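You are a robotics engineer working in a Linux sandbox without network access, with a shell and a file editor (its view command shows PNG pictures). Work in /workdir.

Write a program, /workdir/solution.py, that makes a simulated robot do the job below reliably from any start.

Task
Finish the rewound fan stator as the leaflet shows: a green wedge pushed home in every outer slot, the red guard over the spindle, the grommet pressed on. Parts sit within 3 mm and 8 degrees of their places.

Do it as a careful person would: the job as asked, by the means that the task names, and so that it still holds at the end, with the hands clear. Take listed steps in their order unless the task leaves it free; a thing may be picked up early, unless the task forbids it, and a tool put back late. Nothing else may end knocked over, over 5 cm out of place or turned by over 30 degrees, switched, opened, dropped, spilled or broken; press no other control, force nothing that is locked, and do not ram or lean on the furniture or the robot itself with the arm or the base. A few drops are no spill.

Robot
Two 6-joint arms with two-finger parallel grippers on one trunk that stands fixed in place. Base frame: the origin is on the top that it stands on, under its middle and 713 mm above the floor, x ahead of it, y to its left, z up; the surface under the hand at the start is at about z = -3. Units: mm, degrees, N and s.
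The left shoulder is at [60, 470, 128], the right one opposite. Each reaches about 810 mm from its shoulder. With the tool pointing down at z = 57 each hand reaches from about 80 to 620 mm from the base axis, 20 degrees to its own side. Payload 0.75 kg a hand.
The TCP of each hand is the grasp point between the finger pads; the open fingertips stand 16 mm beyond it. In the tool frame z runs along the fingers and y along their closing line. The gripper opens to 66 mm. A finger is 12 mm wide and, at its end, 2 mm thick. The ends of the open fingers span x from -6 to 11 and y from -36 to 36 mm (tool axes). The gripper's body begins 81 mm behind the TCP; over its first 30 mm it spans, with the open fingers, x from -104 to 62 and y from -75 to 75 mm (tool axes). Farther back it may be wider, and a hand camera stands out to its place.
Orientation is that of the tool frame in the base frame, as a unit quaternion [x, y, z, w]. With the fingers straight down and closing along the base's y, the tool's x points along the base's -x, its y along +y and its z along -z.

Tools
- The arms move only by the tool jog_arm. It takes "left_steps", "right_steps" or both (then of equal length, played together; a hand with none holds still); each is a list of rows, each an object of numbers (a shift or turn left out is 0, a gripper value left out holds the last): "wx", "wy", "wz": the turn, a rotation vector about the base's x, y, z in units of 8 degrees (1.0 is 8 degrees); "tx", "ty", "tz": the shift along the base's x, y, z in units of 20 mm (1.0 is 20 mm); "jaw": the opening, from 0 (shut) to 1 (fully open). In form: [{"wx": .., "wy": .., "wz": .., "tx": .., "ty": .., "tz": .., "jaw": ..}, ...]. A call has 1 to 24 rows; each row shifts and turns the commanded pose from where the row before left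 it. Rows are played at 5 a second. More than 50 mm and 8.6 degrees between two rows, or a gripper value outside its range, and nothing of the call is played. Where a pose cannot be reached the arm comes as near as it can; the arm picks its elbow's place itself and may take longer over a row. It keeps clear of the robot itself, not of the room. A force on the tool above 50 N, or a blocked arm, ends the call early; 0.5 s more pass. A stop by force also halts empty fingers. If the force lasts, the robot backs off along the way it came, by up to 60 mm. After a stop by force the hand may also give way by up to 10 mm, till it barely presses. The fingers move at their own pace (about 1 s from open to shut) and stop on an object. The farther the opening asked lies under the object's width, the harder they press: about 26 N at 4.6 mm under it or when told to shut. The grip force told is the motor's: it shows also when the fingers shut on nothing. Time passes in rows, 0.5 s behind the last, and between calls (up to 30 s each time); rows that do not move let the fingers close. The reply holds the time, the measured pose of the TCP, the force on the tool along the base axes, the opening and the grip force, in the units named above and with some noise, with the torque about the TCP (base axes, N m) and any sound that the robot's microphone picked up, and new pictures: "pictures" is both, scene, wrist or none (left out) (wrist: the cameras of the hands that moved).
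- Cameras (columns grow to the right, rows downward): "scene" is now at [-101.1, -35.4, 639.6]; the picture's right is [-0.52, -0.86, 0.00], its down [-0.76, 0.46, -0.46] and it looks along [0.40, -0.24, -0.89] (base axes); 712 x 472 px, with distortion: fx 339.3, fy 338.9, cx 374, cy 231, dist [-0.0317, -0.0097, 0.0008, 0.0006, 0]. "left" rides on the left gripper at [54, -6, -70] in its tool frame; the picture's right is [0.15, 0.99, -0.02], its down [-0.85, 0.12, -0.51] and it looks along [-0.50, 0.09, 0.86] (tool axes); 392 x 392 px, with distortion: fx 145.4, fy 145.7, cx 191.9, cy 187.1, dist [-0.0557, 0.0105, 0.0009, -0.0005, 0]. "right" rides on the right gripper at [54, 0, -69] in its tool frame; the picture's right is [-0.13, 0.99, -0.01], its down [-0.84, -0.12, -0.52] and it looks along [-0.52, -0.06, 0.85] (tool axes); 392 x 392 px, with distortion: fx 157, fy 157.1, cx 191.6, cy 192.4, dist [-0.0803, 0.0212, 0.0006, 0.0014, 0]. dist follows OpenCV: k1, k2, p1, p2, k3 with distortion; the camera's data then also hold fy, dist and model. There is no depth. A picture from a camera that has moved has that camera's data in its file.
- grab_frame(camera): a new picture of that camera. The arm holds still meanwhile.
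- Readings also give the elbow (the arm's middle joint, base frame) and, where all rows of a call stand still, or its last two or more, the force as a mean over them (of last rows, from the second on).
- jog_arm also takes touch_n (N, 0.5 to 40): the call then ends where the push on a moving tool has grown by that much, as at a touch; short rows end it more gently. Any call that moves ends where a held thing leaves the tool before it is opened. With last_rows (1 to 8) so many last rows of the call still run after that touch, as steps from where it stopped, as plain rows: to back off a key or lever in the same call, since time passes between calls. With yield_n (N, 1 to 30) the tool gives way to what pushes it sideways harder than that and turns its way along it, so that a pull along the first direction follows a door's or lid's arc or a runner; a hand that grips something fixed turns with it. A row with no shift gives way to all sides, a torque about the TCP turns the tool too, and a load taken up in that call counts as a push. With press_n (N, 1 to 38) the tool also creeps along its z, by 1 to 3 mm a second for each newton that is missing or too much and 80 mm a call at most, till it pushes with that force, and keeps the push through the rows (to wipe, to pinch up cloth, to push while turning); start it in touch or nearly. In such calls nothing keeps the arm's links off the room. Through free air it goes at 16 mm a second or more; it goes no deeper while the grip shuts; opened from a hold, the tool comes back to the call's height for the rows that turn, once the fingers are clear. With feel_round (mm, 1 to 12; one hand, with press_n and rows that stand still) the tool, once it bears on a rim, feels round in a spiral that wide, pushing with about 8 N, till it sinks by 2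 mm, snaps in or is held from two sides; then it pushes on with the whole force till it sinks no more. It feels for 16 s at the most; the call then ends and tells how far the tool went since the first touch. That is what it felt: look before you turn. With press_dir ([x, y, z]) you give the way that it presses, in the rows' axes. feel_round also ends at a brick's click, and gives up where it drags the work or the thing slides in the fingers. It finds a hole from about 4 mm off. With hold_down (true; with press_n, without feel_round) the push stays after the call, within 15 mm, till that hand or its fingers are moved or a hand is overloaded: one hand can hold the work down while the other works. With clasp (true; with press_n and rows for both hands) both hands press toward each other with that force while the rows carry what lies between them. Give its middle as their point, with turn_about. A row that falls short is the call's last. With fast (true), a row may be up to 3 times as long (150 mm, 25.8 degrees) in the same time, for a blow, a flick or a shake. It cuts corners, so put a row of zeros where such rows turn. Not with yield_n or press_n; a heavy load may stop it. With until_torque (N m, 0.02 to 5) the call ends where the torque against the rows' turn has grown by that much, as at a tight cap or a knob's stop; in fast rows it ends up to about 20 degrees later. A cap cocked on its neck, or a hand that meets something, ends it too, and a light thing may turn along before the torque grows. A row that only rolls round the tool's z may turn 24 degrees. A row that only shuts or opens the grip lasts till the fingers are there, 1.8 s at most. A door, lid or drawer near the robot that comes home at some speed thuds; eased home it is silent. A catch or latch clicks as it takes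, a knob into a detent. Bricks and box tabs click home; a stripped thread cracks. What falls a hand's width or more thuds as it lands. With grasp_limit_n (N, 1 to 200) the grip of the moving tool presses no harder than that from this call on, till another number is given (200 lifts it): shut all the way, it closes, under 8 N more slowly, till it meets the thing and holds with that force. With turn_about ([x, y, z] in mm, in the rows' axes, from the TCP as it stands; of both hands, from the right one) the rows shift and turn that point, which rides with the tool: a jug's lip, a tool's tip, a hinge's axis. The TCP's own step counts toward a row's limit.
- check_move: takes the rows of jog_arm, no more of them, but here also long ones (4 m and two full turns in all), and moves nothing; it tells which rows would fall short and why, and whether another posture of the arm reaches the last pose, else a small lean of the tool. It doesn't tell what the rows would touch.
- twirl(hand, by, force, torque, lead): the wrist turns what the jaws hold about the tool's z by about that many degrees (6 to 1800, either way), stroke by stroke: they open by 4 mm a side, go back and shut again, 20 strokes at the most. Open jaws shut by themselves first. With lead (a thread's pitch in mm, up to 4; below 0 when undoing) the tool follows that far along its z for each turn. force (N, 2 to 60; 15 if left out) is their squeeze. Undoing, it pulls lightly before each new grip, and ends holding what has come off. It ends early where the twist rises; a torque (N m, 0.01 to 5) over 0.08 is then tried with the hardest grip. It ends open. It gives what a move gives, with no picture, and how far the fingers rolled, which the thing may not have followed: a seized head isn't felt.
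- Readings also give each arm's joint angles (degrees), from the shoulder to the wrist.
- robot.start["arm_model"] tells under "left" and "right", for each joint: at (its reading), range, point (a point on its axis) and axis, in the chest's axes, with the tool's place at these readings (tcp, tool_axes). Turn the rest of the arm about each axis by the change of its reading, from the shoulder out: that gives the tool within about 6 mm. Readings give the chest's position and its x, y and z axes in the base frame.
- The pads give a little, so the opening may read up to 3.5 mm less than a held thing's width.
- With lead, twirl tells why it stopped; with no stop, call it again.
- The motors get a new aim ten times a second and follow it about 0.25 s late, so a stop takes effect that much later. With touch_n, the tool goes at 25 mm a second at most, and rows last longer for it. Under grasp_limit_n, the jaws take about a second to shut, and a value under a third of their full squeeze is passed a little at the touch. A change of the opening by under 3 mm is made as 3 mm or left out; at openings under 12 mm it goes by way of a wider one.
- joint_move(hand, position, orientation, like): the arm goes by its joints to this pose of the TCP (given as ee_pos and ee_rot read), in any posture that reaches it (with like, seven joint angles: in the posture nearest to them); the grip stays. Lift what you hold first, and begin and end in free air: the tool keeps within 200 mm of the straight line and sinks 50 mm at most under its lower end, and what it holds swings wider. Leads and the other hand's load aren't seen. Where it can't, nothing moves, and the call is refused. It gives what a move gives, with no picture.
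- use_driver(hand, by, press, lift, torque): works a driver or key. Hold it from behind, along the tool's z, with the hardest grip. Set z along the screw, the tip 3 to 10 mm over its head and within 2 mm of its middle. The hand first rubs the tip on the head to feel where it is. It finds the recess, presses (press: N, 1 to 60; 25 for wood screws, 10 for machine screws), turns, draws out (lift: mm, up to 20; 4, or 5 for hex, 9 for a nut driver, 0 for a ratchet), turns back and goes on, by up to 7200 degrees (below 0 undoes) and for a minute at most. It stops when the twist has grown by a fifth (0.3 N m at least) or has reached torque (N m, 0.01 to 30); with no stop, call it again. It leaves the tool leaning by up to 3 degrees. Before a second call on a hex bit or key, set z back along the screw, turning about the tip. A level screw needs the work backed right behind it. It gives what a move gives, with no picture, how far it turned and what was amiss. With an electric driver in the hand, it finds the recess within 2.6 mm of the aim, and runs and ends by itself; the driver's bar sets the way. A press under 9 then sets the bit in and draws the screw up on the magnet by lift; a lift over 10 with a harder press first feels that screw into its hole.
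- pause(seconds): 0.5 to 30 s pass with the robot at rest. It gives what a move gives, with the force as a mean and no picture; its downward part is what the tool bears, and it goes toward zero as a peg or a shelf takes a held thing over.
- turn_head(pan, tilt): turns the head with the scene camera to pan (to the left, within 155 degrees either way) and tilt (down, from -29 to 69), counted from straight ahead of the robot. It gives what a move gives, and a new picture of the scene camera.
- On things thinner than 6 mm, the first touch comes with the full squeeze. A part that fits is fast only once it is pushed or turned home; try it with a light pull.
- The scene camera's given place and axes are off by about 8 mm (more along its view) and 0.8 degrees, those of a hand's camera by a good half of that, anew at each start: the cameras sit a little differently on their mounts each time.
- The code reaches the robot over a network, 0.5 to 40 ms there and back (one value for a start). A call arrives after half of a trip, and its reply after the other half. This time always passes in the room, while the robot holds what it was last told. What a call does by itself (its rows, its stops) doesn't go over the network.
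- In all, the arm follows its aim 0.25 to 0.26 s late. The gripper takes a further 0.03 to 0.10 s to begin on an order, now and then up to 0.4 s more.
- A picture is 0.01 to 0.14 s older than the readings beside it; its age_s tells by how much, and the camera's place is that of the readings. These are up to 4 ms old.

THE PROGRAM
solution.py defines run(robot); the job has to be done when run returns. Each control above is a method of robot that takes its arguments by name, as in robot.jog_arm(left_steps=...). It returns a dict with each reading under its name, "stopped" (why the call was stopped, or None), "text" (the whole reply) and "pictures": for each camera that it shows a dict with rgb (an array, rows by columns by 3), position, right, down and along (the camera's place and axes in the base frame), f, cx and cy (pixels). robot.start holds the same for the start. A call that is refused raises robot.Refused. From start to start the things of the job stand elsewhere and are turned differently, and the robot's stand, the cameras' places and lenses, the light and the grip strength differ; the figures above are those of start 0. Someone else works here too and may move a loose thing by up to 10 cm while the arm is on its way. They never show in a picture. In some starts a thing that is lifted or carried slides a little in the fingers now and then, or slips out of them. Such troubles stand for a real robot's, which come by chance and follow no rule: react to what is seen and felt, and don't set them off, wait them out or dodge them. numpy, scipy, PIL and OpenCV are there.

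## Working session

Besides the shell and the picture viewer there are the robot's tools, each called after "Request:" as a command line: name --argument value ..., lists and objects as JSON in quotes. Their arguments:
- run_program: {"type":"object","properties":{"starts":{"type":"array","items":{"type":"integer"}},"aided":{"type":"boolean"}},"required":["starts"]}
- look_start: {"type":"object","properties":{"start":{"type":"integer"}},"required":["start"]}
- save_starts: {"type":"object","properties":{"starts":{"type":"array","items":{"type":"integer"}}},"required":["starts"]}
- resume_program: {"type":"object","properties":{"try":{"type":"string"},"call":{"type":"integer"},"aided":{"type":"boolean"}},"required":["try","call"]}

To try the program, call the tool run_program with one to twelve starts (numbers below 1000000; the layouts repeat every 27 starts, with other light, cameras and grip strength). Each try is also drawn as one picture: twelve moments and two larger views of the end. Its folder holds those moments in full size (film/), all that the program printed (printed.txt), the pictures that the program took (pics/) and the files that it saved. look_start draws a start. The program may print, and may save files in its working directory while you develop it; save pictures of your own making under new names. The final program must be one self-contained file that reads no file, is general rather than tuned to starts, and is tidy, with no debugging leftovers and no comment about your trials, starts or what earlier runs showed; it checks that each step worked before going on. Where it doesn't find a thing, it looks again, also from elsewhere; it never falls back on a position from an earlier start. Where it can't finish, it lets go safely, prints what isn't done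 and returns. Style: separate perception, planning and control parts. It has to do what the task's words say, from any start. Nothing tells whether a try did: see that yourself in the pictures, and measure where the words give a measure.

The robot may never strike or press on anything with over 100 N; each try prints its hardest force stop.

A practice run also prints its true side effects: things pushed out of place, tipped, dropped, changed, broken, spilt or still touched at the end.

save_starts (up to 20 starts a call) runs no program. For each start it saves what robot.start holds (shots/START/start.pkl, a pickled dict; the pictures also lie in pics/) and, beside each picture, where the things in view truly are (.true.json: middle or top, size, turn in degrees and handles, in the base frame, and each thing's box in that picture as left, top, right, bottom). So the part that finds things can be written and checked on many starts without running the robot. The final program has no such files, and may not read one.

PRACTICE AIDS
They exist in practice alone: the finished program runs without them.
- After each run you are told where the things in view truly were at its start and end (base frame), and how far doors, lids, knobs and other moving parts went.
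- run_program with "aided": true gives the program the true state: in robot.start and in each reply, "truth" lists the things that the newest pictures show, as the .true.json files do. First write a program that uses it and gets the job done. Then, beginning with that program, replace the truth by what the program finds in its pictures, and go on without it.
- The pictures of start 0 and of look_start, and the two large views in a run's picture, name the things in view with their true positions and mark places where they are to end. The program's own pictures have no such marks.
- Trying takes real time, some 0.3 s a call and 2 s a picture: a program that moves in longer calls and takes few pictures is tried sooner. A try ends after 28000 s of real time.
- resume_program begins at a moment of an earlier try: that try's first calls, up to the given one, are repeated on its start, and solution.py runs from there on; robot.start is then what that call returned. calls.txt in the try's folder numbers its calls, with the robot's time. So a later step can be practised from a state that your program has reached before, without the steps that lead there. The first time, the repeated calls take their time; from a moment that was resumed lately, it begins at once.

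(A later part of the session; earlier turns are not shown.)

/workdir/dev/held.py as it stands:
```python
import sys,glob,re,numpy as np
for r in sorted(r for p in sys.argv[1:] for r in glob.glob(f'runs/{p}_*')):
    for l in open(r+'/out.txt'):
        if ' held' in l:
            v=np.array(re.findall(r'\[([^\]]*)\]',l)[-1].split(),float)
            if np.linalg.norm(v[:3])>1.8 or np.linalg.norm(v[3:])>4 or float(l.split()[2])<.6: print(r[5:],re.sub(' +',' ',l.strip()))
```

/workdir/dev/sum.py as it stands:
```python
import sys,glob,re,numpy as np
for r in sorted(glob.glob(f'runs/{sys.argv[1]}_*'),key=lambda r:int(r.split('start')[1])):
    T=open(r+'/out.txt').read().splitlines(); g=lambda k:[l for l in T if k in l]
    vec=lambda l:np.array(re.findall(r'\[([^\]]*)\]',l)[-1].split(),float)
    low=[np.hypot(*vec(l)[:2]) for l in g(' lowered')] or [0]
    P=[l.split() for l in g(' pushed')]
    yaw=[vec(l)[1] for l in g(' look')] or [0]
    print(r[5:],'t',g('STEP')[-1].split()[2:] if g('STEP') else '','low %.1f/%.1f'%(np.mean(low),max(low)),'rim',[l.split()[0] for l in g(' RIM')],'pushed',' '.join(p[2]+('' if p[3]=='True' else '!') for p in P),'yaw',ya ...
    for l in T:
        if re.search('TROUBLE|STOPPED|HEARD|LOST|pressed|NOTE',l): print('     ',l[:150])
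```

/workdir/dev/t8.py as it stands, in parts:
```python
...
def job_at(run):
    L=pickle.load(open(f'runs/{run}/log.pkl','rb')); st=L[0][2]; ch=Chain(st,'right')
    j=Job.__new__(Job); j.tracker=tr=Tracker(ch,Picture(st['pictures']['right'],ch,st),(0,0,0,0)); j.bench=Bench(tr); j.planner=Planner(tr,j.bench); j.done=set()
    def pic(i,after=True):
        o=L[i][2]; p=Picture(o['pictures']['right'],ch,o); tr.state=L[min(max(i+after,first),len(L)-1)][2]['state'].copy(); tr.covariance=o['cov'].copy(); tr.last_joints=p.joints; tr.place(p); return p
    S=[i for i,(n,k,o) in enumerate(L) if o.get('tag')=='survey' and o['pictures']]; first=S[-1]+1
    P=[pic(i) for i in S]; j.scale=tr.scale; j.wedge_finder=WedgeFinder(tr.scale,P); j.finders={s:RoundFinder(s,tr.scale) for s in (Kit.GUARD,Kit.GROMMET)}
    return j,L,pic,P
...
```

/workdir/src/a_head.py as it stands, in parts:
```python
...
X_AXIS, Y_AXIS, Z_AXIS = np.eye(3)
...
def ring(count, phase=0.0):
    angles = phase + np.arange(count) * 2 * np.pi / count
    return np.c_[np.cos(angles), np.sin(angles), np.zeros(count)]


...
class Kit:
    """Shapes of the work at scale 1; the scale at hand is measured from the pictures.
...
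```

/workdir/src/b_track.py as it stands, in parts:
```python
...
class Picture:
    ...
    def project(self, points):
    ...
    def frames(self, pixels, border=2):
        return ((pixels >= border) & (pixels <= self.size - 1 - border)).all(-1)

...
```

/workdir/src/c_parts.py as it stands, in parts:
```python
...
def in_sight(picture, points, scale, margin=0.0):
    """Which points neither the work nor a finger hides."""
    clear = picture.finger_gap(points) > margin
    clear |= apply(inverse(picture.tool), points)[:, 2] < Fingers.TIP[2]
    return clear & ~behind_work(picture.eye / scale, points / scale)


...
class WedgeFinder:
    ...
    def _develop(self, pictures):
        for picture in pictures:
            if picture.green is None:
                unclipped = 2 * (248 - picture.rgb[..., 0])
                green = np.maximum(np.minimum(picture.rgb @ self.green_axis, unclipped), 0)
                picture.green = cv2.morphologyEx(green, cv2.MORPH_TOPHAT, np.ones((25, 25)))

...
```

Request:
run_program --starts '[36,41,45,46,47,48,49,50,51,52,53,55]' --aided true

```text
start 36: the program ran to its end; ended at 1001 s after 491 calls; force stops 0; side effects: none; picture: runs/022_start36/film.png
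truly, at the start (base frame, mm): red guard disc middle [269.0, 131.0, 13.0], turned -119.0 degrees; black rubber grommet middle [216.0, -341.0, 12.0], turned -166.0 degrees; green slot wedge middle [185.0, -24.0, 21.0], turned -99.0 degrees; green slot wedge middle [181.0, 4.0, 21.0], turned 105.0 degrees; green slot wedge middle [200.0, 44.0, 21.0], turned 84.0 degrees; green slot wedge middle [234.0, -38.0, 21.0], turned 102.0 degrees; green slot wedge middle [242.0, 10.0, 21.0], turned -82.0 degrees; green slot wedge middle [244.0, 60.0, 21.0], turned 81.0 degrees; green slot wedge middle [179.0, -223.0, 21.0], turned -74.0 degrees; green slot wedge middle [223.0, -302.0, 21.0], turned 81.0 degrees; green slot wedge middle [228.0, -257.0, 21.0], turned -81.0 degrees; green slot wedge middle [265.0, -288.0, 21.0], turned 110.0 degrees; stator leaflet middle [425.0, -122.0, 127.0], turned -90.0 degrees; rewound fan stator middle [221.0, -127.0, 59.0], turned -90.0 degrees; wedging board middle [221.0, -127.0, 16.0], turned -90.0 degrees
truly, at the end (base frame, mm): red guard disc middle [221.0, -127.0, 61.0], turned 46.0 degrees; black rubber grommet middle [221.0, -128.0, 103.0], turned -150.0 degrees; green slot wedge middle [206.0, -71.0, 50.0], turned 106.0 degrees; green slot wedge middle [205.0, -184.0, 49.0], turned 74.0 degrees; green slot wedge middle [236.0, -71.0, 48.0], turned 75.0 degrees; green slot wedge middle [164.0, -112.0, 48.0], turned 165.0 degrees; green slot wedge middle [278.0, -113.0, 50.0], turned 15.0 degrees; green slot wedge middle [236.0, -184.0, 50.0], turned 105.0 degrees; green slot wedge middle [263.0, -86.0, 49.0], turned -135.0 degrees; green slot wedge middle [278.0, -143.0, 49.0], turned -15.0 degrees; green slot wedge middle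 [262.0, -169.0, 50.0], turned 135.0 degrees; rewound fan stator middle [221.0, -128.0, 59.0], turned -90.0 degrees; wedging board middle [221.0, -128.0, 16.0], turned -90.0 degrees; stator leaflet middle [425.0, -122.0, 127.0], turned -90.0 degrees; red side cutters middle [632.0, -89.0, 5.0], turned 45.0 degrees
truly, parts that move: red side cutters handle turns from 0 (shut) to 38 (open) degrees: -0 at the start, -0 to -0 on the way, -0 at the end
All wedges, the guard and the grommet are home.

start 41: the program ran to its end; ended at 974 s after 472 calls; force stops 0; side effects: none; picture: runs/022_start41/film.png
truly, at the start (base frame, mm): red guard disc middle [265.0, 85.0, 8.0], turned -109.0 degrees; black rubber grommet middle [341.0, -370.0, 7.0], turned -23.0 degrees; green slot wedge middle [244.0, -72.0, 16.0], turned -108.0 degrees; green slot wedge middle [237.0, -12.0, 16.0], turned -73.0 degrees; green slot wedge middle [284.0, -37.0, 16.0], turned 99.0 degrees; green slot wedge middle [278.0, -4.0, 16.0], turned 100.0 degrees; green slot wedge middle [272.0, 29.0, 16.0], turned -73.0 degrees; green slot wedge middle [279.0, -249.0, 16.0], turned 97.0 degrees; green slot wedge middle [267.0, -286.0, 16.0], turned 92.0 degrees; green slot wedge middle [272.0, -307.0, 16.0], turned 136.0 degrees; green slot wedge middle [305.0, -253.0, 16.0], turned -87.0 degrees; green slot wedge middle [317.0, -300.0, 16.0], turned 94.0 degrees; green slot wedge middle [343.0, -288.0, 16.0], turned 95.0 degrees; rewound fan stator middle [281.0, -143.0, 54.0], turned -80.0 degrees; stator leaflet middle [481.0, -103.0, 120.0], turned -80.0 degrees; wedging board middle [281.0, -143.0, 11.0], turned -80.0 degrees
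truly, at the end (base frame, mm): red guard disc middle [282.0, -143.0, 56.0], turned -123.0 degrees; black rubber grommet middle [282.0, -143.0, 98.0], turned 11.0 degrees; green slot wedge middle [277.0, -202.0, 44.0], turned 85.0 degrees; green slot wedge middle [223.0, -138.0, 44.0], turned -5.0 degrees; green slot wedge middle [286.0, -84.0, 44.0], turned 86.0 degrees; green slot wedge middle [233.0, -110.0, 44.0], turned 145.0 degrees; green slot wedge middle [229.0, -168.0, 44.0], turned -155.0 degrees; green slot wedge middle [248.0, -191.0, 44.0], turned 55.0 degrees; green slot wedge middle [256.0, -90.0, 44.0], turned 115.0 degrees; green slot wedge middle [335.0, -118.0, 44.0], turned -155.0 degrees; green slot wedge middle [330.0, -176.0, 45.0], turned 146.0 degrees; green slot wedge middle [315.0, -94.0, 45.0], turned 55.0 degrees; green slot wedge middle [307.0, -196.0, 45.0], turned 115.0 degrees; green slot wedge middle [340.0, -148.0, 45.0], turned 175.0 degrees; rewound fan stator middle [282.0, -143.0, 54.0], turned -80.0 degrees; wedging board middle [282.0, -143.0, 11.0], turned -80.0 degrees
All wedges, the guard and the grommet are home.

start 45: the program ran to its end; ended at 891 s after 426 calls; force stops 0; side effects: none; picture: runs/022_start45/film.png
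truly, at the start (base frame, mm): red guard disc middle [254.0, 30.0, 10.0], turned 101.0 degrees; black rubber grommet middle [310.0, -384.0, 9.0], turned 77.0 degrees; green slot wedge middle [241.0, -81.0, 18.0], turned 96.0 degrees; green slot wedge middle [238.0, -47.0, 18.0], turned 88.0 degrees; green slot wedge middle [234.0, -14.0, 18.0], turned 96.0 degrees; green slot wedge middle [286.0, -90.0, 18.0], turned -95.0 degrees; green slot wedge middle [294.0, -33.0, 18.0], turned 92.0 degrees; green slot wedge middle [276.0, -10.0, 18.0], turned -91.0 degrees; green slot wedge middle [281.0, -307.0, 18.0], turned 108.0 degrees; green slot wedge middle [241.0, -360.0, 18.0], turned 110.0 degrees; rewound fan stator middle [273.0, -181.0, 55.0], turned -84.0 degrees; stator leaflet middle [475.0, -155.0, 120.0], turned -84.0 degrees; wedging board middle [273.0, -181.0, 13.0], turned -84.0 degrees
truly, at the end (base frame, mm): red guard disc middle [273.0, -180.0, 57.0], turned 87.0 degrees; black rubber grommet middle [273.0, -180.0, 99.0], turned 78.0 degrees; green slot wedge middle [282.0, -122.0, 45.0], turned -98.0 degrees; green slot wedge middle [252.0, -126.0, 46.0], turned 112.0 degrees; green slot wedge middle [265.0, -238.0, 45.0], turned -99.0 degrees; green slot wedge middle [310.0, -135.0, 46.0], turned -128.0 degrees; green slot wedge middle [294.0, -235.0, 45.0], turned 111.0 degrees; green slot wedge middle [227.0, -144.0, 45.0], turned 140.0 degrees; rewound fan stator middle [273.0, -180.0, 55.0], turned -84.0 degrees; wedging board middle [273.0, -181.0, 13.0], turned -84.0 degrees; stator leaflet middle [475.0, -155.0, 120.0], turned -84.0 degrees; red side cutters middle [678.0, -102.0, 2.0], turned 51.0 degrees
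truly, parts that move: red side cutters handle turns from 0 (shut) to 38 (open) degrees: 0 at the start, 0 to 0 on the way, 0 at the end
All wedges, the guard and the grommet are home.

start 46: the program ran to its end; ended at 925 s after 445 calls; force stops 0; side effects: none; picture: runs/022_start46/film.png
truly, at the start (base frame, mm): red guard disc middle [306.0, 81.0, 12.0], turned 112.0 degrees; black rubber grommet middle [294.0, -391.0, 11.0], turned -40.0 degrees; green slot wedge middle [268.0, -68.0, 20.0], turned 79.0 degrees; green slot wedge middle [274.0, -15.0, 20.0], turned 88.0 degrees; green slot wedge middle [275.0, 20.0, 20.0], turned 88.0 degrees; green slot wedge middle [334.0, -27.0, 20.0], turned -121.0 degrees; green slot wedge middle [334.0, -6.0, 20.0], turned 55.0 degrees; green slot wedge middle [319.0, 18.0, 20.0], turned -92.0 degrees; green slot wedge middle [242.0, -261.0, 20.0], turned 78.0 degrees; green slot wedge middle [263.0, -298.0, 20.0], turned 82.0 degrees; green slot wedge middle [245.0, -314.0, 20.0], turned 78.0 degrees; green slot wedge middle [322.0, -266.0, 20.0], turned 94.0 degrees; green slot wedge middle [307.0, -300.0, 20.0], turned -99.0 degrees; green slot wedge middle [280.0, -326.0, 20.0], turned 88.0 degrees; rewound fan stator middle [290.0, -157.0, 59.0], turned -92.0 degrees; stator leaflet middle [494.0, -160.0, 121.0], turned -92.0 degrees
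truly, at the end (base frame, mm): red guard disc middle [290.0, -158.0, 61.0], turned 97.0 degrees; black rubber grommet middle [290.0, -158.0, 105.0], turned 4.0 degrees; green slot wedge middle [335.0, -117.0, 49.0], turned 42.0 degrees; green slot wedge middle [231.0, -171.0, 49.0], turned -168.0 degrees; green slot wedge middle [245.0, -199.0, 50.0], turned -137.0 degrees; green slot wedge middle [308.0, -100.0, 49.0], turned -107.0 degrees; green slot wedge middle [276.0, -99.0, 50.0], turned -78.0 degrees; green slot wedge middle [272.0, -216.0, 49.0], turned -107.0 degrees; green slot wedge middle [349.0, -145.0, 49.0], turned -167.0 degrees; green slot wedge middle [249.0, -113.0, 49.0], turned 133.0 degrees; green slot wedge middle [331.0, -203.0, 49.0], turned 133.0 degrees; green slot wedge middle [348.0, -176.0, 50.0], turned 163.0 degrees; green slot wedge middle [232.0, -140.0, 50.0], turned -17.0 degrees; green slot wedge middle [303.0, -217.0, 50.0], turned 103.0 degrees; rewound fan stator middle [290.0, -158.0, 59.0], turned -92.0 degrees; wedging board middle [290.0, -158.0, 15.0], turned -92.0 degrees
All wedges, the guard and the grommet are home.

start 47: the program ran to its end; ended at 957 s after 462 calls; force stops 0; side effects: none; picture: runs/022_start47/film.png
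truly, at the start (base frame, mm): red guard disc middle [229.0, 98.0, 15.0], turned -157.0 degrees; black rubber grommet middle [319.0, -367.0, 14.0], turned -135.0 degrees; green slot wedge middle [272.0, -53.0, 23.0], turned -93.0 degrees; green slot wedge middle [255.0, -6.0, 23.0], turned -86.0 degrees; green slot wedge middle [270.0, 21.0, 23.0], turned 134.0 degrees; green slot wedge middle [299.0, -37.0, 23.0], turned -91.0 degrees; green slot wedge middle [297.0, -3.0, 23.0], turned -80.0 degrees; green slot wedge middle [308.0, 35.0, 23.0], turned 95.0 degrees; green slot wedge middle [260.0, -315.0, 23.0], turned -75.0 degrees; rewound fan stator middle [285.0, -140.0, 61.0], turned -86.0 degrees; stator leaflet middle [489.0, -122.0, 131.0], turned -86.0 degrees; wedging board middle [285.0, -140.0, 18.0], turned -86.0 degrees
truly, at the end (base frame, mm): red guard disc middle [286.0, -140.0, 63.0], turned -173.0 degrees; black rubber grommet middle [285.0, -140.0, 104.0], turned -92.0 degrees; green slot wedge middle [272.0, -197.0, 51.0], turned -103.0 degrees; green slot wedge middle [246.0, -183.0, 50.0], turned 47.0 degrees; green slot wedge middle [328.0, -180.0, 51.0], turned -43.0 degrees; green slot wedge middle [302.0, -196.0, 51.0], turned -73.0 degrees; rewound fan stator middle [285.0, -140.0, 61.0], turned -88.0 degrees; wedging board middle [285.0, -140.0, 18.0], turned -86.0 degrees; stator leaflet middle [489.0, -122.0, 131.0], turned -86.0 degrees; red side cutters middle [693.0, -76.0, 8.0], turned 49.0 degrees
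truly, parts that move: red side cutters handle turns from 0 (shut) to 38 (open) degrees: -0 at the start, -0 to -0 on the way, -0 at the end; orange side cutters handle turns from 0 (shut) to 38 (open) degrees: 0 at the start, 0 to 0 on the way, 0 at the end
All wedges, the guard and the grommet are home.

start 48: the program ran to its end; ended at 998 s after 490 calls; force stops 0; side effects: none; picture: runs/022_start48/film.png
truly, at the start (base frame, mm): red guard disc middle [323.0, 94.0, 7.0], turned 156.0 degrees; black rubber grommet middle [247.0, -376.0, 6.0], turned -175.0 degrees; green slot wedge middle [250.0, -39.0, 15.0], turned -105.0 degrees; green slot wedge middle [255.0, 8.0, 15.0], turned -102.0 degrees; green slot wedge middle [276.0, 54.0, 15.0], turned -102.0 degrees; green slot wedge middle [293.0, -28.0, 15.0], turned -95.0 degrees; green slot wedge middle [296.0, 5.0, 15.0], turned 85.0 degrees; green slot wedge middle [313.0, 40.0, 15.0], turned 82.0 degrees; green slot wedge middle [219.0, -238.0, 15.0], turned -76.0 degrees; green slot wedge middle [231.0, -260.0, 15.0], turned 85.0 degrees; green slot wedge middle [245.0, -297.0, 15.0], turned 73.0 degrees; green slot wedge middle [289.0, -233.0, 15.0], turned 107.0 degrees; green slot wedge middle [257.0, -262.0, 15.0], turned -80.0 degrees; green slot wedge middle [252.0, -282.0, 15.0], turned 92.0 degrees; rewound fan stator middle [264.0, -128.0, 52.0], turned -95.0 degrees; stator leaflet middle [468.0, -141.0, 123.0], turned -95.0 degrees
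truly, at the end (base frame, mm): red guard disc middle [264.0, -126.0, 54.0], turned 139.0 degrees; black rubber grommet middle [264.0, -127.0, 95.0], turned -146.0 degrees; green slot wedge middle [285.0, -73.0, 42.0], turned 69.0 degrees; green slot wedge middle [243.0, -180.0, 43.0], turned -112.0 degrees; green slot wedge middle [228.0, -82.0, 42.0], turned 128.0 degrees; green slot wedge middle [207.0, -135.0, 42.0], turned 9.0 degrees; green slot wedge middle [219.0, -163.0, 42.0], turned -141.0 degrees; green slot wedge middle [255.0, -70.0, 42.0], turned 98.0 degrees; green slot wedge middle [321.0, -118.0, 42.0], turned 9.0 degrees; green slot wedge middle [210.0, -106.0, 42.0], turned 158.0 degrees; green slot wedge middle [272.0, -184.0, 42.0], turned 98.0 degrees; green slot wedge middle [309.0, -91.0, 42.0], turned -142.0 degrees; green slot wedge middle [317.0, -148.0, 42.0], turned -21.0 degrees; green slot wedge middle [300.0, -172.0, 42.0], turned 129.0 degrees; rewound fan stator middle [264.0, -127.0, 52.0], turned -97.0 degrees; wedging board middle [264.0, -127.0, 10.0], turned -95.0 degrees
All wedges, the guard and the grommet are home.

start 49: the program ran to its end; ended at 988 s after 484 calls; force stops 0; side effects: none; picture: runs/022_start49/film.png
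truly, at the start (base frame, mm): red guard disc middle [278.0, 104.0, 13.0], turned 141.0 degrees; black rubber grommet middle [198.0, -383.0, 12.0], turned 173.0 degrees; green slot wedge middle [246.0, -24.0, 21.0], turned -98.0 degrees; green slot wedge middle [235.0, 6.0, 21.0], turned 84.0 degrees; green slot wedge middle [237.0, 65.0, 21.0], turned 71.0 degrees; green slot wedge middle [287.0, -28.0, 21.0], turned 76.0 degrees; green slot wedge middle [276.0, 1.0, 21.0], turned -95.0 degrees; green slot wedge middle [280.0, 35.0, 21.0], turned 84.0 degrees; green slot wedge middle [187.0, -290.0, 21.0], turned -112.0 degrees; green slot wedge middle [254.0, -212.0, 21.0], turned 102.0 degrees; stator leaflet middle [445.0, -147.0, 127.0], turned -96.0 degrees; rewound fan stator middle [242.0, -131.0, 58.0], turned -96.0 degrees; wedging board middle [242.0, -131.0, 15.0], turned -96.0 degrees
truly, at the end (base frame, mm): red guard disc middle [242.0, -130.0, 60.0], turned 141.0 degrees; black rubber grommet middle [241.0, -130.0, 101.0], turned -156.0 degrees; green slot wedge middle [298.0, -121.0, 49.0], turned 9.0 degrees; green slot wedge middle [184.0, -140.0, 48.0], turned -172.0 degrees; green slot wedge middle [262.0, -76.0, 48.0], turned -112.0 degrees; green slot wedge middle [286.0, -93.0, 48.0], turned -141.0 degrees; green slot wedge middle [187.0, -110.0, 48.0], turned -22.0 degrees; green slot wedge middle [197.0, -167.0, 48.0], turned -141.0 degrees; green slot wedge middle [295.0, -151.0, 48.0], turned 160.0 degrees; green slot wedge middle [205.0, -85.0, 48.0], turned 128.0 degrees; green slot wedge middle [278.0, -175.0, 48.0], turned -51.0 degrees; green slot wedge middle [221.0, -184.0, 48.0], turned 69.0 degrees; green slot wedge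 middle [232.0, -73.0, 48.0], turned -81.0 degrees; green slot wedge middle [251.0, -187.0, 48.0], turned -81.0 degrees; rewound fan stator middle [241.0, -130.0, 58.0], turned -96.0 degrees; wedging board middle [242.0, -130.0, 15.0], turned -96.0 degrees
All wedges, the guard and the grommet are home.

start 50: the program ran to its end; ended at 1148 s after 532 calls; force stops 0; side effects: none; picture: runs/022_start50/film.png
truly, at the start (base frame, mm): red guard disc middle [245.0, 103.0, 15.0], turned 166.0 degrees; black rubber grommet middle [249.0, -337.0, 14.0], turned -116.0 degrees; green slot wedge middle [209.0, 25.0, 23.0], turned 119.0 degrees; green slot wedge middle [207.0, 53.0, 23.0], turned -69.0 degrees; green slot wedge middle [256.0, 0.0, 23.0], turned 113.0 degrees; green slot wedge middle [237.0, 28.0, 23.0], turned 104.0 degrees; green slot wedge middle [232.0, 62.0, 23.0], turned 98.0 degrees; green slot wedge middle [242.0, -214.0, 23.0], turned -98.0 degrees; green slot wedge middle [214.0, -262.0, 23.0], turned 118.0 degrees; green slot wedge middle [222.0, -290.0, 23.0], turned 92.0 degrees; green slot wedge middle [271.0, -214.0, 23.0], turned -82.0 degrees; green slot wedge middle [276.0, -248.0, 23.0], turned -82.0 degrees; green slot wedge middle [304.0, -277.0, 23.0], turned -71.0 degrees; stator leaflet middle [436.0, -79.0, 127.0], turned -82.0 degrees; rewound fan stator middle [235.0, -113.0, 62.0], turned -82.0 degrees; wedging board middle [235.0, -113.0, 18.0], turned -82.0 degrees
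truly, at the end (base frame, mm): red guard disc middle [236.0, -112.0, 64.0], turned 164.0 degrees; black rubber grommet middle [235.0, -112.0, 107.0], turned -87.0 degrees; green slot wedge middle [180.0, -134.0, 52.0], turned -159.0 degrees; green slot wedge middle [244.0, -53.0, 52.0], turned 81.0 degrees; green slot wedge middle [214.0, -57.0, 52.0], turned -69.0 degrees; green slot wedge middle [273.0, -66.0, 51.0], turned -129.0 degrees; green slot wedge middle [198.0, -159.0, 52.0], turned -129.0 degrees; green slot wedge middle [226.0, -172.0, 52.0], turned 81.0 degrees; green slot wedge middle [291.0, -91.0, 51.0], turned 22.0 degrees; green slot wedge middle [294.0, -122.0, 52.0], turned 172.0 degrees; green slot wedge middle [257.0, -168.0, 52.0], turned 113.0 degrees; green slot wedge middle [176.0, -103.0, 52.0], turned -9.0 degrees; green slot wedge middle [189.0, -75.0, 51.0], turned -39.0 degrees; green slot wedge middle [282.0, -150.0, 52.0], turned -38.0 degrees; rewound fan stator middle [235.0, -112.0, 62.0], turned -84.0 degrees; wedging board middle [235.0, -113.0, 18.0], turned -82.0 degrees
Setback: no wedge stands where it can be taken. Looking again.
All wedges, the guard and the grommet are home.

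start 51: the program ran to its end; ended at 885 s after 419 calls; force stops 0; side effects: none; picture: runs/022_start51/film.png
truly, at the start (base frame, mm): red guard disc middle [204.0, 120.0, 13.0], turned 129.0 degrees; black rubber grommet middle [228.0, -328.0, 12.0], turned -26.0 degrees; stator leaflet middle [405.0, -112.0, 127.0], turned -89.0 degrees; rewound fan stator middle [201.0, -120.0, 57.0], turned -89.0 degrees; wedging board middle [201.0, -120.0, 15.0], turned -89.0 degrees
truly, at the end (base frame, mm): red guard disc middle [201.0, -119.0, 59.0], turned 130.0 degrees; black rubber grommet middle [201.0, -119.0, 100.0], turned 4.0 degrees; green slot wedge middle [215.0, -64.0, 48.0], turned -105.0 degrees; green slot wedge middle [161.0, -160.0, 48.0], turned 46.0 degrees; green slot wedge middle [187.0, -174.0, 48.0], turned -104.0 degrees; green slot wedge middle [186.0, -65.0, 48.0], turned 106.0 degrees; green slot wedge middle [146.0, -135.0, 48.0], turned 15.0 degrees; green slot wedge middle [160.0, -80.0, 47.0], turned -44.0 degrees; green slot wedge middle [241.0, -79.0, 48.0], turned 46.0 degrees; green slot wedge middle [256.0, -104.0, 48.0], turned -165.0 degrees; green slot wedge middle [216.0, -174.0, 47.0], turned 106.0 degrees; green slot wedge middle [146.0, -105.0, 49.0], turned -14.0 degrees; green slot wedge middle [256.0, -134.0, 48.0], turned 166.0 degrees; green slot wedge middle [242.0, -159.0, 48.0], turned 136.0 degrees; rewound fan stator middle [201.0, -119.0, 57.0], turned -89.0 degrees; wedging board middle [201.0, -119.0, 15.0], turned -89.0 degrees
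truly, parts that move: red side cutters handle turns from 0 (shut) to 38 (open) degrees: -0 at the start, -0 to -0 on the way, -0 at the end
All wedges, the guard and the grommet are home.

start 52: the program ran to its end; ended at 972 s after 480 calls; force stops 0; side effects: none; picture: runs/022_start52/film.png
truly, at the start (base frame, mm): red guard disc middle [221.0, 120.0, 10.0], turned 45.0 degrees; black rubber grommet middle [200.0, -355.0, 9.0], turned -128.0 degrees; green slot wedge middle [207.0, -13.0, 18.0], turned -98.0 degrees; green slot wedge middle [208.0, 22.0, 18.0], turned 89.0 degrees; green slot wedge middle [208.0, 57.0, 18.0], turned -88.0 degrees; green slot wedge middle [251.0, -13.0, 18.0], turned 97.0 degrees; green slot wedge middle [266.0, 34.0, 18.0], turned 104.0 degrees; green slot wedge middle [252.0, 56.0, 18.0], turned -91.0 degrees; green slot wedge middle [180.0, -240.0, 18.0], turned 86.0 degrees; green slot wedge middle [180.0, -261.0, 18.0], turned 89.0 degrees; green slot wedge middle [179.0, -306.0, 18.0], turned -90.0 degrees; green slot wedge middle [248.0, -228.0, 18.0], turned 89.0 degrees; green slot wedge middle [265.0, -270.0, 18.0], turned 87.0 degrees; green slot wedge middle [224.0, -312.0, 18.0], turned -89.0 degrees; rewound fan stator middle [228.0, -120.0, 57.0], turned -91.0 degrees; stator leaflet middle [431.0, -118.0, 116.0], turned -91.0 degrees
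truly, at the end (base frame, mm): red guard disc middle [228.0, -120.0, 59.0], turned 44.0 degrees; black rubber grommet middle [228.0, -120.0, 103.0], turned -98.0 degrees; green slot wedge middle [170.0, -102.0, 47.0], turned -17.0 degrees; green slot wedge middle [169.0, -134.0, 47.0], turned -167.0 degrees; green slot wedge middle [210.0, -178.0, 48.0], turned -107.0 degrees; green slot wedge middle [187.0, -76.0, 48.0], turned 132.0 degrees; green slot wedge middle [246.0, -62.0, 48.0], turned 73.0 degrees; green slot wedge middle [184.0, -162.0, 47.0], turned 43.0 degrees; green slot wedge middle [273.0, -79.0, 47.0], turned -137.0 degrees; green slot wedge middle [288.0, -107.0, 47.0], turned -167.0 degrees; green slot wedge middle [269.0, -165.0, 47.0], turned -47.0 degrees; green slot wedge middle [215.0, -61.0, 47.0], turned 103.0 degrees; green slot wedge middle [286.0, -138.0, 47.0], turned 163.0 degrees; green slot wedge middle [241.0, -179.0, 47.0], turned -77.0 degrees; rewound fan stator middle [228.0, -120.0, 57.0], turned -92.0 degrees; wedging board middle [228.0, -120.0, 13.0], turned -91.0 degrees
All wedges, the guard and the grommet are home.

start 53: the program ran to its end; ended at 964 s after 441 calls; force stops 0; side effects: none; picture: runs/022_start53/film.png
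truly, at the start (base frame, mm): red guard disc middle [233.0, 165.0, 17.0], turned -56.0 degrees; black rubber grommet middle [218.0, -316.0, 16.0], turned -172.0 degrees; green slot wedge middle [207.0, -18.0, 26.0], turned 92.0 degrees; green slot wedge middle [193.0, 68.0, 26.0], turned 98.0 degrees; green slot wedge middle [206.0, -220.0, 26.0], turned 93.0 degrees; green slot wedge middle [207.0, -255.0, 26.0], turned 100.0 degrees; green slot wedge middle [209.0, -291.0, 26.0], turned -89.0 degrees; green slot wedge middle [250.0, -218.0, 26.0], turned -83.0 degrees; green slot wedge middle [251.0, -253.0, 26.0], turned -80.0 degrees; green slot wedge middle [228.0, -289.0, 26.0], turned 63.0 degrees; rewound fan stator middle [223.0, -111.0, 65.0], turned -87.0 degrees; stator leaflet middle [426.0, -96.0, 125.0], turned -87.0 degrees; wedging board middle [223.0, -111.0, 20.0], turned -87.0 degrees; work cloth middle [571.0, 129.0, 0.0], its own corners [[272.0, 513.0, 1.0], [358.0, -298.0, 0.0], [833.0, -214.0, 0.0], [790.0, 521.0, 1.0]], 100% lying open
truly, at the end (base frame, mm): red guard disc middle [223.0, -109.0, 67.0], turned -70.0 degrees; black rubber grommet middle [223.0, -110.0, 112.0], turned 159.0 degrees; green slot wedge middle [268.0, -151.0, 55.0], turned 138.0 degrees; green slot wedge middle [163.0, -97.0, 55.0], turned -13.0 degrees; green slot wedge middle [182.0, -156.0, 54.0], turned -132.0 degrees; green slot wedge middle [210.0, -170.0, 56.0], turned 77.0 degrees; green slot wedge middle [164.0, -129.0, 55.0], turned 17.0 degrees; green slot wedge middle [283.0, -123.0, 55.0], turned 168.0 degrees; green slot wedge middle [177.0, -68.0, 56.0], turned 137.0 degrees; green slot wedge middle [236.0, -49.0, 55.0], turned 77.0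 degrees; green slot wedge middle [282.0, -91.0, 55.0], turned 18.0 degrees; green slot wedge middle [204.0, -51.0, 55.0], turned -72.0 degrees; green slot wedge middle [264.0, -64.0, 54.0], turned 48.0 degrees; green slot wedge middle [241.0, -168.0, 54.0], turned 107.0 degrees; rewound fan stator middle [223.0, -110.0, 65.0], turned -87.0 degrees; wedging board middle [223.0, -111.0, 20.0], turned -87.0 degrees
All wedges, the guard and the grommet are home.

start 55: the program ran to its end; ended at 978 s after 450 calls; force stops 0; side effects: none; picture: runs/022_start55/film.png
truly, at the start (base frame, mm): red guard disc middle [152.0, 83.0, 11.0], turned 162.0 degrees; black rubber grommet middle [229.0, -363.0, 10.0], turned 61.0 degrees; green slot wedge middle [220.0, -5.0, 19.0], turned 78.0 degrees; green slot wedge middle [194.0, -227.0, 19.0], turned -130.0 degrees; green slot wedge middle [182.0, -262.0, 19.0], turned -85.0 degrees; green slot wedge middle [185.0, -294.0, 19.0], turned 95.0 degrees; green slot wedge middle [234.0, -222.0, 19.0], turned 111.0 degrees; green slot wedge middle [204.0, -265.0, 19.0], turned 89.0 degrees; green slot wedge middle [248.0, -279.0, 19.0], turned 85.0 degrees; stator leaflet middle [395.0, -106.0, 126.0], turned -85.0 degrees; rewound fan stator middle [192.0, -128.0, 56.0], turned -85.0 degrees
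truly, at the end (base frame, mm): red guard disc middle [191.0, -127.0, 58.0], turned 148.0 degrees; black rubber grommet middle [191.0, -127.0, 99.0], turned 92.0 degrees; green slot wedge middle [182.0, -183.0, 47.0], turned 80.0 degrees; green slot wedge middle [135.0, -118.0, 46.0], turned -10.0 degrees; green slot wedge middle [155.0, -171.0, 46.0], turned 51.0 degrees; green slot wedge middle [228.0, -84.0, 47.0], turned -129.0 degrees; green slot wedge middle [138.0, -148.0, 46.0], turned -159.0 degrees; green slot wedge middle [201.0, -72.0, 47.0], turned -99.0 degrees; green slot wedge middle [247.0, -137.0, 46.0], turned 171.0 degrees; green slot wedge middle [147.0, -92.0, 47.0], turned -40.0 degrees; green slot wedge middle [171.0, -74.0, 46.0], turned 111.0 degrees; green slot wedge middle [244.0, -107.0, 47.0], turned -159.0 degrees; green slot wedge middle [235.0, -163.0, 46.0], turned 141.0 degrees; green slot wedge middle [211.0, -181.0, 47.0], turned 111.0 degrees; rewound fan stator middle [191.0, -127.0, 56.0], turned -84.0 degrees; wedging board middle [192.0, -128.0, 14.0], turned -85.0 degrees
truly, parts that move: red side cutters handle turns from 0 (shut) to 38 (open) degrees: -0 at the start, -0 to -0 on the way, -0 at the end
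Setback: the work is not where it was. Looking again.
All wedges, the guard and the grommet are home.
```

```bash
cd /workdir && python dev/sum.py 022; grep -e cloud -e TROUBLE runs/022_start50/out.txt | sed 's/  */ /g' | cut -c1-110; grep -B8 -A3 LOST runs/022_start55/out.txt | sed 's/  */ /g'| cut -c1-120; python dev/held.py 022 | grep -v "held 0.0"
```

```text
022_start36 t ['grommet', '957.8'] low 0.8/1.6 rim [] pushed 1.7 2.3 2.0 1.8 0.9 0.2 2.2 1.6 0.6 1.4 1.7 0.8 -2.8! -2.7! yaw -0.2
      484  pressed -2.4 True
022_start41 t ['grommet', '933.1'] low 0.7/1.7 rim [] pushed 1.8 2.3 1.9 0.6 2.1 0.4 0.6 1.6 1.3 1.0 0.8 0.5 -1.5! -3.1! yaw 0.39
      465  pressed -3.1 True
022_start45 t ['grommet', '819.0'] low 0.8/1.6 rim [] pushed 1.5 1.2 0.9 0.9 1.3 1.0 2.3 0.7 1.3 1.7 0.7 0.3 0.0! 0.1 yaw 0.37
022_start46 t ['grommet', '851.9'] low 0.6/1.1 rim [] pushed 2.2 1.2 1.9 1.1 0.6 1.1 1.5 1.1 1.4 2.0 2.5 0.1 0.1! -0.2 yaw -0.13
022_start47 t ['grommet', '893.9'] low 0.8/1.9 rim [] pushed 1.0 1.9 -0.2 1.1 1.1 1.8 0.9 2.2 0.1 -0.3 0.0 0.0 -0.2! 0.0 yaw -1.85
022_start48 t ['grommet', '926.2'] low 0.6/1.1 rim [] pushed 1.0 0.1 0.8 0.9 1.0 0.6 -0.6 -0.3 -1.2 -1.8 -1.5 1.5 0.2! 0.5 yaw -1.28
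022_start49 t ['grommet', '918.9'] low 0.7/2.0 rim [] pushed -0.7 -0.7 0.9 2.0 -0.0 -0.1 0.5 -0.0 -0.7 -0.7 -0.7 1.9 -0.3! -0.1 yaw 0.22
022_start50 t ['grommet', '1074.0'] low 0.6/1.0 rim [] pushed -0.7 -0.3 0.9 0.8 1.9 1.2 0.1 -0.4 1.0 -0.7 -1.4 0.5 0.2! 0.2 yaw -1.51
      360 TROUBLE no wedge stands where it can be taken
022_start51 t ['grommet', '811.0'] low 0.5/1.0 rim [] pushed 0.8 1.7 2.9 2.1 2.5 1.1 1.9 0.7 2.0 0.8 1.1 1.6 -0.2! 0.1 yaw -0.12
022_start52 t ['grommet', '909.7'] low 0.6/1.2 rim [] pushed 1.0 1.0 1.7 1.9 0.8 1.9 1.1 1.5 1.5 0.5 0.4 1.3 -1.6! -0.5 yaw -1.34
022_start53 t ['grommet', '890.4'] low 0.6/1.0 rim [] pushed 1.2 1.9 1.5 1.6 0.4 0.7 1.3 2.4 1.6 1.7 2.0 2.4 -0.0! 0.3 yaw 0.07
022_start55 t ['grommet', '921.5'] low 0.7/1.7 rim [] pushed 1.3 1.6 1.4 2.2 1.8 1.7 0.4 1.5 0.5 0.6 -0.0 2.3 -0.1! 0.1 yaw 0.97
      377 LOST (0.5, 42)
      377 TROUBLE the work is not where it was
16 cloud 23220 0.21 [11.33 -4.93 51.91] [-0.34 0.9 0.27] [-0.06 0.26 -0.96]
16 cloud 6332 0.31 [-147.76 104.89 14.45] [-0.97 -0.25 0.05] [-0.21 0.68 -0.71]
16 cloud 5320 0.14 [384.52 94.25 -8.83] [0. 0. 1.] [-0.71 -0.7 0. ]
16 cloud 4734 0.43 [-0.58 89.22 55.98] [-0.94 0.09 -0.32] [-0.31 -0.6 0.74]
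16 cloud 3188 0.31 [91.42 91.88 36.06] [-0.16 -0.13 0.98] [ 0.16 -0.98 -0.11]
16 cloud 3156 0.45 [403.47 47.14 -2.17] [-0.62 0.56 0.55] [-0.64 -0.76 0.06]
16 cloud 2547 0.87 [139.78 21.73 0.18] [0. 0. 1.] [-1. -0.01 0. ]
16 cloud 2544 0.37 [-95.09 104.16 31.68] [ 0.97 -0.07 -0.22] [ 0.08 -0.79 0.61]
16 cloud 2369 0.38 [ 6.42 99.03 37.12] [ 0.54 -0.27 0.8 ] [-0.7 -0.68 0.24]
16 cloud 1850 0.94 [101.02 -7.28 0.86] [-0. 0. 1.] [-0.94 0.33 -0. ]
16 cloud 1731 0.59 [ 20.96 -47.46 50.25] [-1. -0.08 -0.05] [ 0.09 -0.92 -0.38]
16 cloud 1683 0.93 [-168.57 -5.29 0.57] [-0. 0.01 1. ] [-0.99 -0.17 -0. ]
16 cloud 1675 0.93 [144.6 -41.88 0.9 ] [0.01 0.01 1. ] [-0.93 -0.38 0.01]
16 cloud 1653 0.92 [-108.8 36.08 0.98] [ 0.01 -0. 1. ] [-0.97 -0.24 0. ]
16 cloud 1570 0.84 [-140.3 -6.76 0.66] [0.01 0.01 1. ] [-0.91 -0.42 0.01]
16 cloud 1351 0.83 [-105.31 -21.38 0.1 ] [ 0. -0. 1.] [-1. -0.05 0. ]
16 cloud 1337 0.96 [173.8 -37.57 0.56] [ 0.01 -0.01 1. ] [-1. 0.05 0.01]
16 cloud 1329 0.99 [172.37 44.8 0.74] [-0.01 0. 1. ] [-0.98 -0.2 -0.01]
16 cloud 1242 0.88 [105.43 21.8 0.09] [0. 0. 1.] [-1. -0.03 0. ]
16 cloud 1046 0.4 [403.88 93. -8.83] [0. 0. 1.] [-0.61 -0.8 0. ]
360 TROUBLE no wedge stands where it can be taken
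376 cloud 22261 0.25 [ 3.83 22.51 60.21] [ 0.27 -0.93 -0.24] [-0.18 -0.29 0.94]
376 cloud 6548 0.39 [383.02 82.06 27.44] [ 0.37 0.44 -0.82] [ 0.86 -0.49 0.13]
376 cloud 4970 0.45 [ 7.07 93.71 46.63] [-1. 0. 0.05] [-0.03 0.64 -0.77]
376 cloud 3542 0.0 [17.09 65.01 0. ] [0. 0. 1.] [-1. 0. 0.]
376 cloud 3244 0.32 [-181.99 100.51 17.74] [ 0.98 0.09 -0.2 ] [ 0.2 -0.69 0.69]
376 cloud 2886 0.38 [391.07 62.49 2.43] [-0.52 -0.35 0.78] [-0.82 -0.07 -0.57]
376 cloud 2425 0.34 [-60.93 98.75 26.67] [-0.98 0.13 0.17] [-0.03 0.72 -0.7 ]
376 cloud 2276 0.57 [ 16.86 -49.89 51.61] [-1. 0.01 -0.08] [ 0.02 -0.96 -0.29]
376 cloud 1682 0.0 [-13.59 63.68 0. ] [0. 0. 1.] [-0.96 -0.28 0. ]
376 cloud 989 0.95 [-139.81 21.71 0.07] [-0. 0. 1.] [-1. -0.08 0. ]
376 cloud 946 0.42 [32.26 78.49 73.55] [-0.53 0.45 -0.72] [-0.8 -0.54 0.25]
376 cloud 838 0.92 [-173.83 21.65 -0.07] [-0. 0. 1.] [-1. -0. -0.]
376 cloud 783 0.3 [-41.86 32.89 66.29] [ 0.53 0.36 -0.76] [ 0.62 -0.78 0.06]
376 cloud 672 0.46 [45.7 26.44 52.3 ] [-0.76 0.63 -0.13] [-0.62 -0.67 0.39]
376 cloud 383 0.38 [ 98.65 102.48 23.51] [ 0.82 -0.22 0.53] [-0.54 -0.6 0.59]
376 cloud 372 0.41 [36.05 37.59 53.73] [ 0.47 -0.88 -0.02] [-0.78 -0.42 0.46]
376 cloud 336 0.48 [-14.25 48.89 50.59] [ 0.98 0.04 -0.18] [ 0.07 -0.98 0.17]
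376 cloud 297 0.33 [ 79.15 100.45 32.46] [ 0.8 -0.32 0.51] [-0.59 -0.58 0.56]
376 cloud 265 0.31 [ 45.44 -26.08 48.91] [ 0.19 0.98 -0.04] [ 0.95 -0.19 -0.24]
376 cloud 215 0.22 [117.19 100.63 58.3 ] [-0.04 -0.78 0.62] [ 0.89 -0.32 -0.34]
373 follow [-0. 0. 1. -0. -1. 0.] [ 0.17 -0.19 0.04 -0.02 -0.28 -0.09]
373 look (1.0, 55) [ 186.69 -127.97 4.92] [-0.12 -0.13] [-85.38 0.88]
373 hover 1.0 [ 0.04 -0.11 -0.01]
374 follow [ 0. 0. 1. -0. -1. -0.] [-0.03 -0.47 0.03 0.01 0.16 0.2 ]
374 aim 0.73
375 reached [ 0.01 -1.08 -0.18]
376 shut 25.7 32.9 [-0.08 -1.44 -0.16]
377 follow [ 0. -0. -1. 0. 1. -0.] [-0.05 -0.22 0.35 0.04 -0.23 0.1 ]
377 LOST (0.5, 42)
377 TROUBLE the work is not where it was
378 follow [ 0. 0. -1. -0. 1. -0.] [ 0.01 -0.16 0.17 -0.09 -0.09 -0.01]
379 route 11.8 216
022_start41 427 held 0.58 [ 2.22 0. 19.39] [ 0.12 0.14 0.15 -0.03 -0.03 -0. ] 19.4
022_start45 400 held 0.52 [ 3.29 0. 20.44] [-0.14 0.01 0.13 -0. -0.07 0. ] 20.4
022_start46 419 held 0.5 [ 3.14 0. 19.96] [ 0.31 0.05 0.17 -0.09 0.18 -0. ] 18.7
022_start48 423 held 0.57 [ 4.9 0. 23.19] [ 0.04 -0.03 0.07 -0.38 -0.46 0.1 ] 26.4
022_start48 426 held 0.48 [ 4.94 -0.03 23.26] [-0.1 0.04 0.26 -0.09 -0.26 0.03] 26.4
022_start49 424 held 0.57 [ 3.52 0.26 21.94] [ 0.02 -0.19 0.13 -0.05 -0.1 0.01] 26.1
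022_start49 460 held 0.42 [ 1.94 0. 19.84] [-0.13 0.11 0.08 -0.09 -0.13 -0. ] 18.5
022_start49 463 held 0.54 [ 1.94 0. 19.84] [ 0. 0.14 -0.12 -0.01 -0.03 -0. ] 22.1
022_start51 393 held 0.59 [ 3.09 0. 20.76] [ 0.01 -0.3 0.18 -0.26 0.04 -0. ] 20.5
022_start52 460 held 0.48 [ 1.84 0. 20.73] [ 0.76 0.12 0.36 -0.04 0.5 -0. ] 19.8
```

```bash
cd /workdir && cat > /tmp/x.py <<'E'
__name__='x'
exec(open('dev/t8.py').read())
j,L,pic,P=job_at('022_start50'); j.wedge_finder._develop(P); print(j.wedge_finder.green_axis)
a=[P[1].rgb[...,::-1],np.dstack([P[1].green*8]*3)]
j,L,pic,P=job_at('022_start55'); a.append(pic(377).rgb[...,::-1])
cv2.imwrite('/tmp/a.png',np.clip(np.hstack(a),0,255).astype(np.uint8))
E
python /tmp/x.py
```

```text
[-0.68  1.   -0.34]
```

View /tmp/a.png

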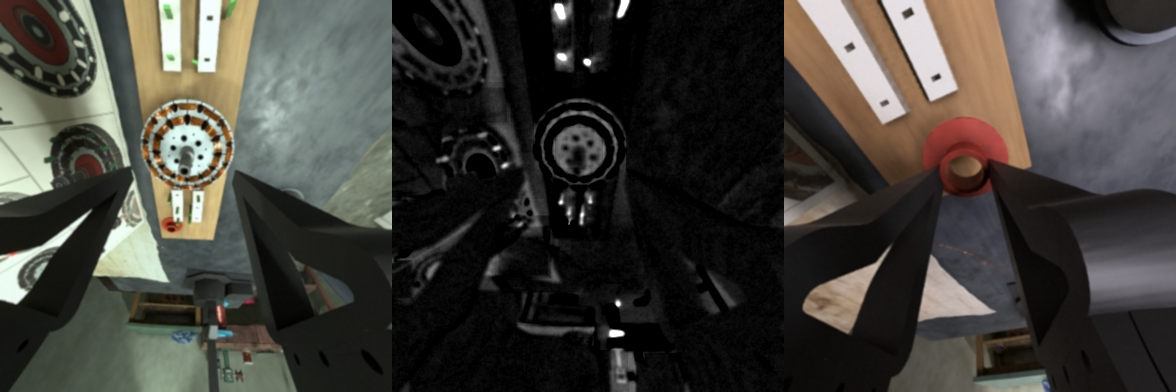

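```bash
cd /workdir && cat > /tmp/x.py <<'E'
__name__='x'
exec(open('dev/t8.py').read())
import glob,os
os.makedirs('/workdir/dev/surveys',exist_ok=True)
for run in sorted(r[5:] for p in ('017','020','021','022') for r in glob.glob(f'runs/{p}*')):
    if run in('021_start36','021_start41','017_start4','017_start7'): continue
    j,L,pic,P=job_at(run); s=j.scale
    def col(points):
        C=[]
        for p in P:
            px=p.project(points); c,r=px[p.frames(px)&in_sight(p,points,s,3)].astype(int).T; C.append(p.rgb[r,c])
        return np.vstack(C)
    spots=np.array([(x+a,y,.5) for x,y in Kit.RACKS for a in(-16,16)])
    W=col((spots+Z_AXIS*Kit.RACK_TOP)*s); S=col((25*ring(12)+Z_AXIS*(Kit.CORE_TOP+.5))*s); ax=j.wedge_finder.green_axis
    u=lambda C:C[C.max(1)<240]
    print(run,'white',np.median(W,0).round(),len(u(W)),len(W),round(np.median(u(W)@ax),1),'steel',np.median(S,0).round(),len(u(S)),round(np.median(u(S)@ax),1))
E
python /tmp/x.py 2>/dev/null
```

```text
017_start0 white [223. 239. 241.] 25 58 2.4 steel [219. 234. 237.] 43 0.9
017_start17 white [230. 228. 222.] 49 61 -0.2 steel [194. 200. 200.] 83 1.5
017_start2 white [192. 175. 176.] 58 58 -0.3 steel [182. 172. 184.] 85 -2.5
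017_start26 white [218. 224. 196.] 54 59 -0.2 steel [215. 234. 222.] 45 -3.5
017_start5 white [215. 226. 199.] 45 61 -0.6 steel [202. 222. 210.] 61 -1.4
017_start9 white [253. 253. 237.] 18 55 0.7 steel [182. 195. 193.] 53 1.0
020_start30 white [242. 246. 222.] 20 59 0.7 steel [219. 236. 223.] 48 1.4
020_start31 white [221. 225. 239.] 35 61 -0.7 steel [222. 232. 253.] 30 0.1
020_start33 white [201. 210. 183.] 56 58 -0.5 steel [189. 204. 199.] 75 -3.9
020_start34 white [249. 248. 235.] 7 60 11.9 steel [239. 247. 239.] 27 7.3
020_start35 white [241. 239. 210.] 27 61 -0.2 steel [235. 240. 225.] 39 -1.6
020_start37 white [202. 173. 177.] 56 56 0.1 steel [210. 181. 187.] 72 0.4
020_start38 white [240. 237. 241.] 20 61 -0.9 steel [238. 241. 249.] 19 -5.3
020_start44 white [255. 235. 193.] 6 60 9.0 steel [218. 195. 174.] 76 -13.3
021_start17 white [229. 227. 222.] 49 61 -0.1 steel [193. 200. 198.] 85 1.6
021_start32 white [247. 242. 238.] 21 55 0.0 steel [217. 207. 209.] 63 -4.3
021_start39 white [246. 254. 251.] 10 60 14.5 steel [194. 223. 222.] 73 16.4
021_start4 white [241. 226. 223.] 29 62 0.0 steel [228. 223. 233.] 64 -2.9
021_start40 white [255. 255. 254.] 3 56 15.2 steel [242. 229. 245.] 24 -13.2
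021_start42 white [221. 226. 220.] 48 56 -0.1 steel [204. 219. 220.] 64 0.6
021_start43 white [254. 254. 253.] 6 53 21.5 steel [232. 253. 244.] 13 17.5
021_start7 white [255. 255. 255.] 2 58 19.7 steel [255. 255. 255.] 10 -2.7
022_start36 white [202. 209. 196.] 59 59 -0.1 steel [173. 195. 199.] 83 1.1
022_start41 white [206. 188. 182.] 57 57 -0.0 steel [186. 181. 188.] 70 -2.5
022_start45 white [254. 241. 244.] 13 64 2.2 steel [238. 234. 249.] 26 -1.4
022_start46 white [253. 254. 254.] 2 56 20.8 steel [240. 249. 253.] 16 4.2
022_start47 white [240. 249. 236.] 20 60 1.5 steel [254. 255. 255.] 7 -2.1
022_start48 white [250. 246. 240.] 15 59 2.5 steel [227. 234. 246.] 35 -7.2
022_start49 white [203. 204. 193.] 57 57 -0.2 steel [198. 214. 221.] 59 -0.6
022_start50 white [248. 255. 254.] 4 59 27.3 steel [227. 254. 250.] 19 18.0
022_start51 white [247. 245. 215.] 21 56 -0.1 steel [199. 214. 200.] 63 0.7
022_start52 white [254. 246. 249.] 9 59 9.1 steel [231. 222. 231.] 54 -6.5
022_start53 white [254. 246. 233.] 8 56 8.2 steel [218. 218. 217.] 73 -4.6
022_start55 white [220. 213. 215.] 57 57 -0.2 steel [201. 207. 223.] 70 -1.7
```

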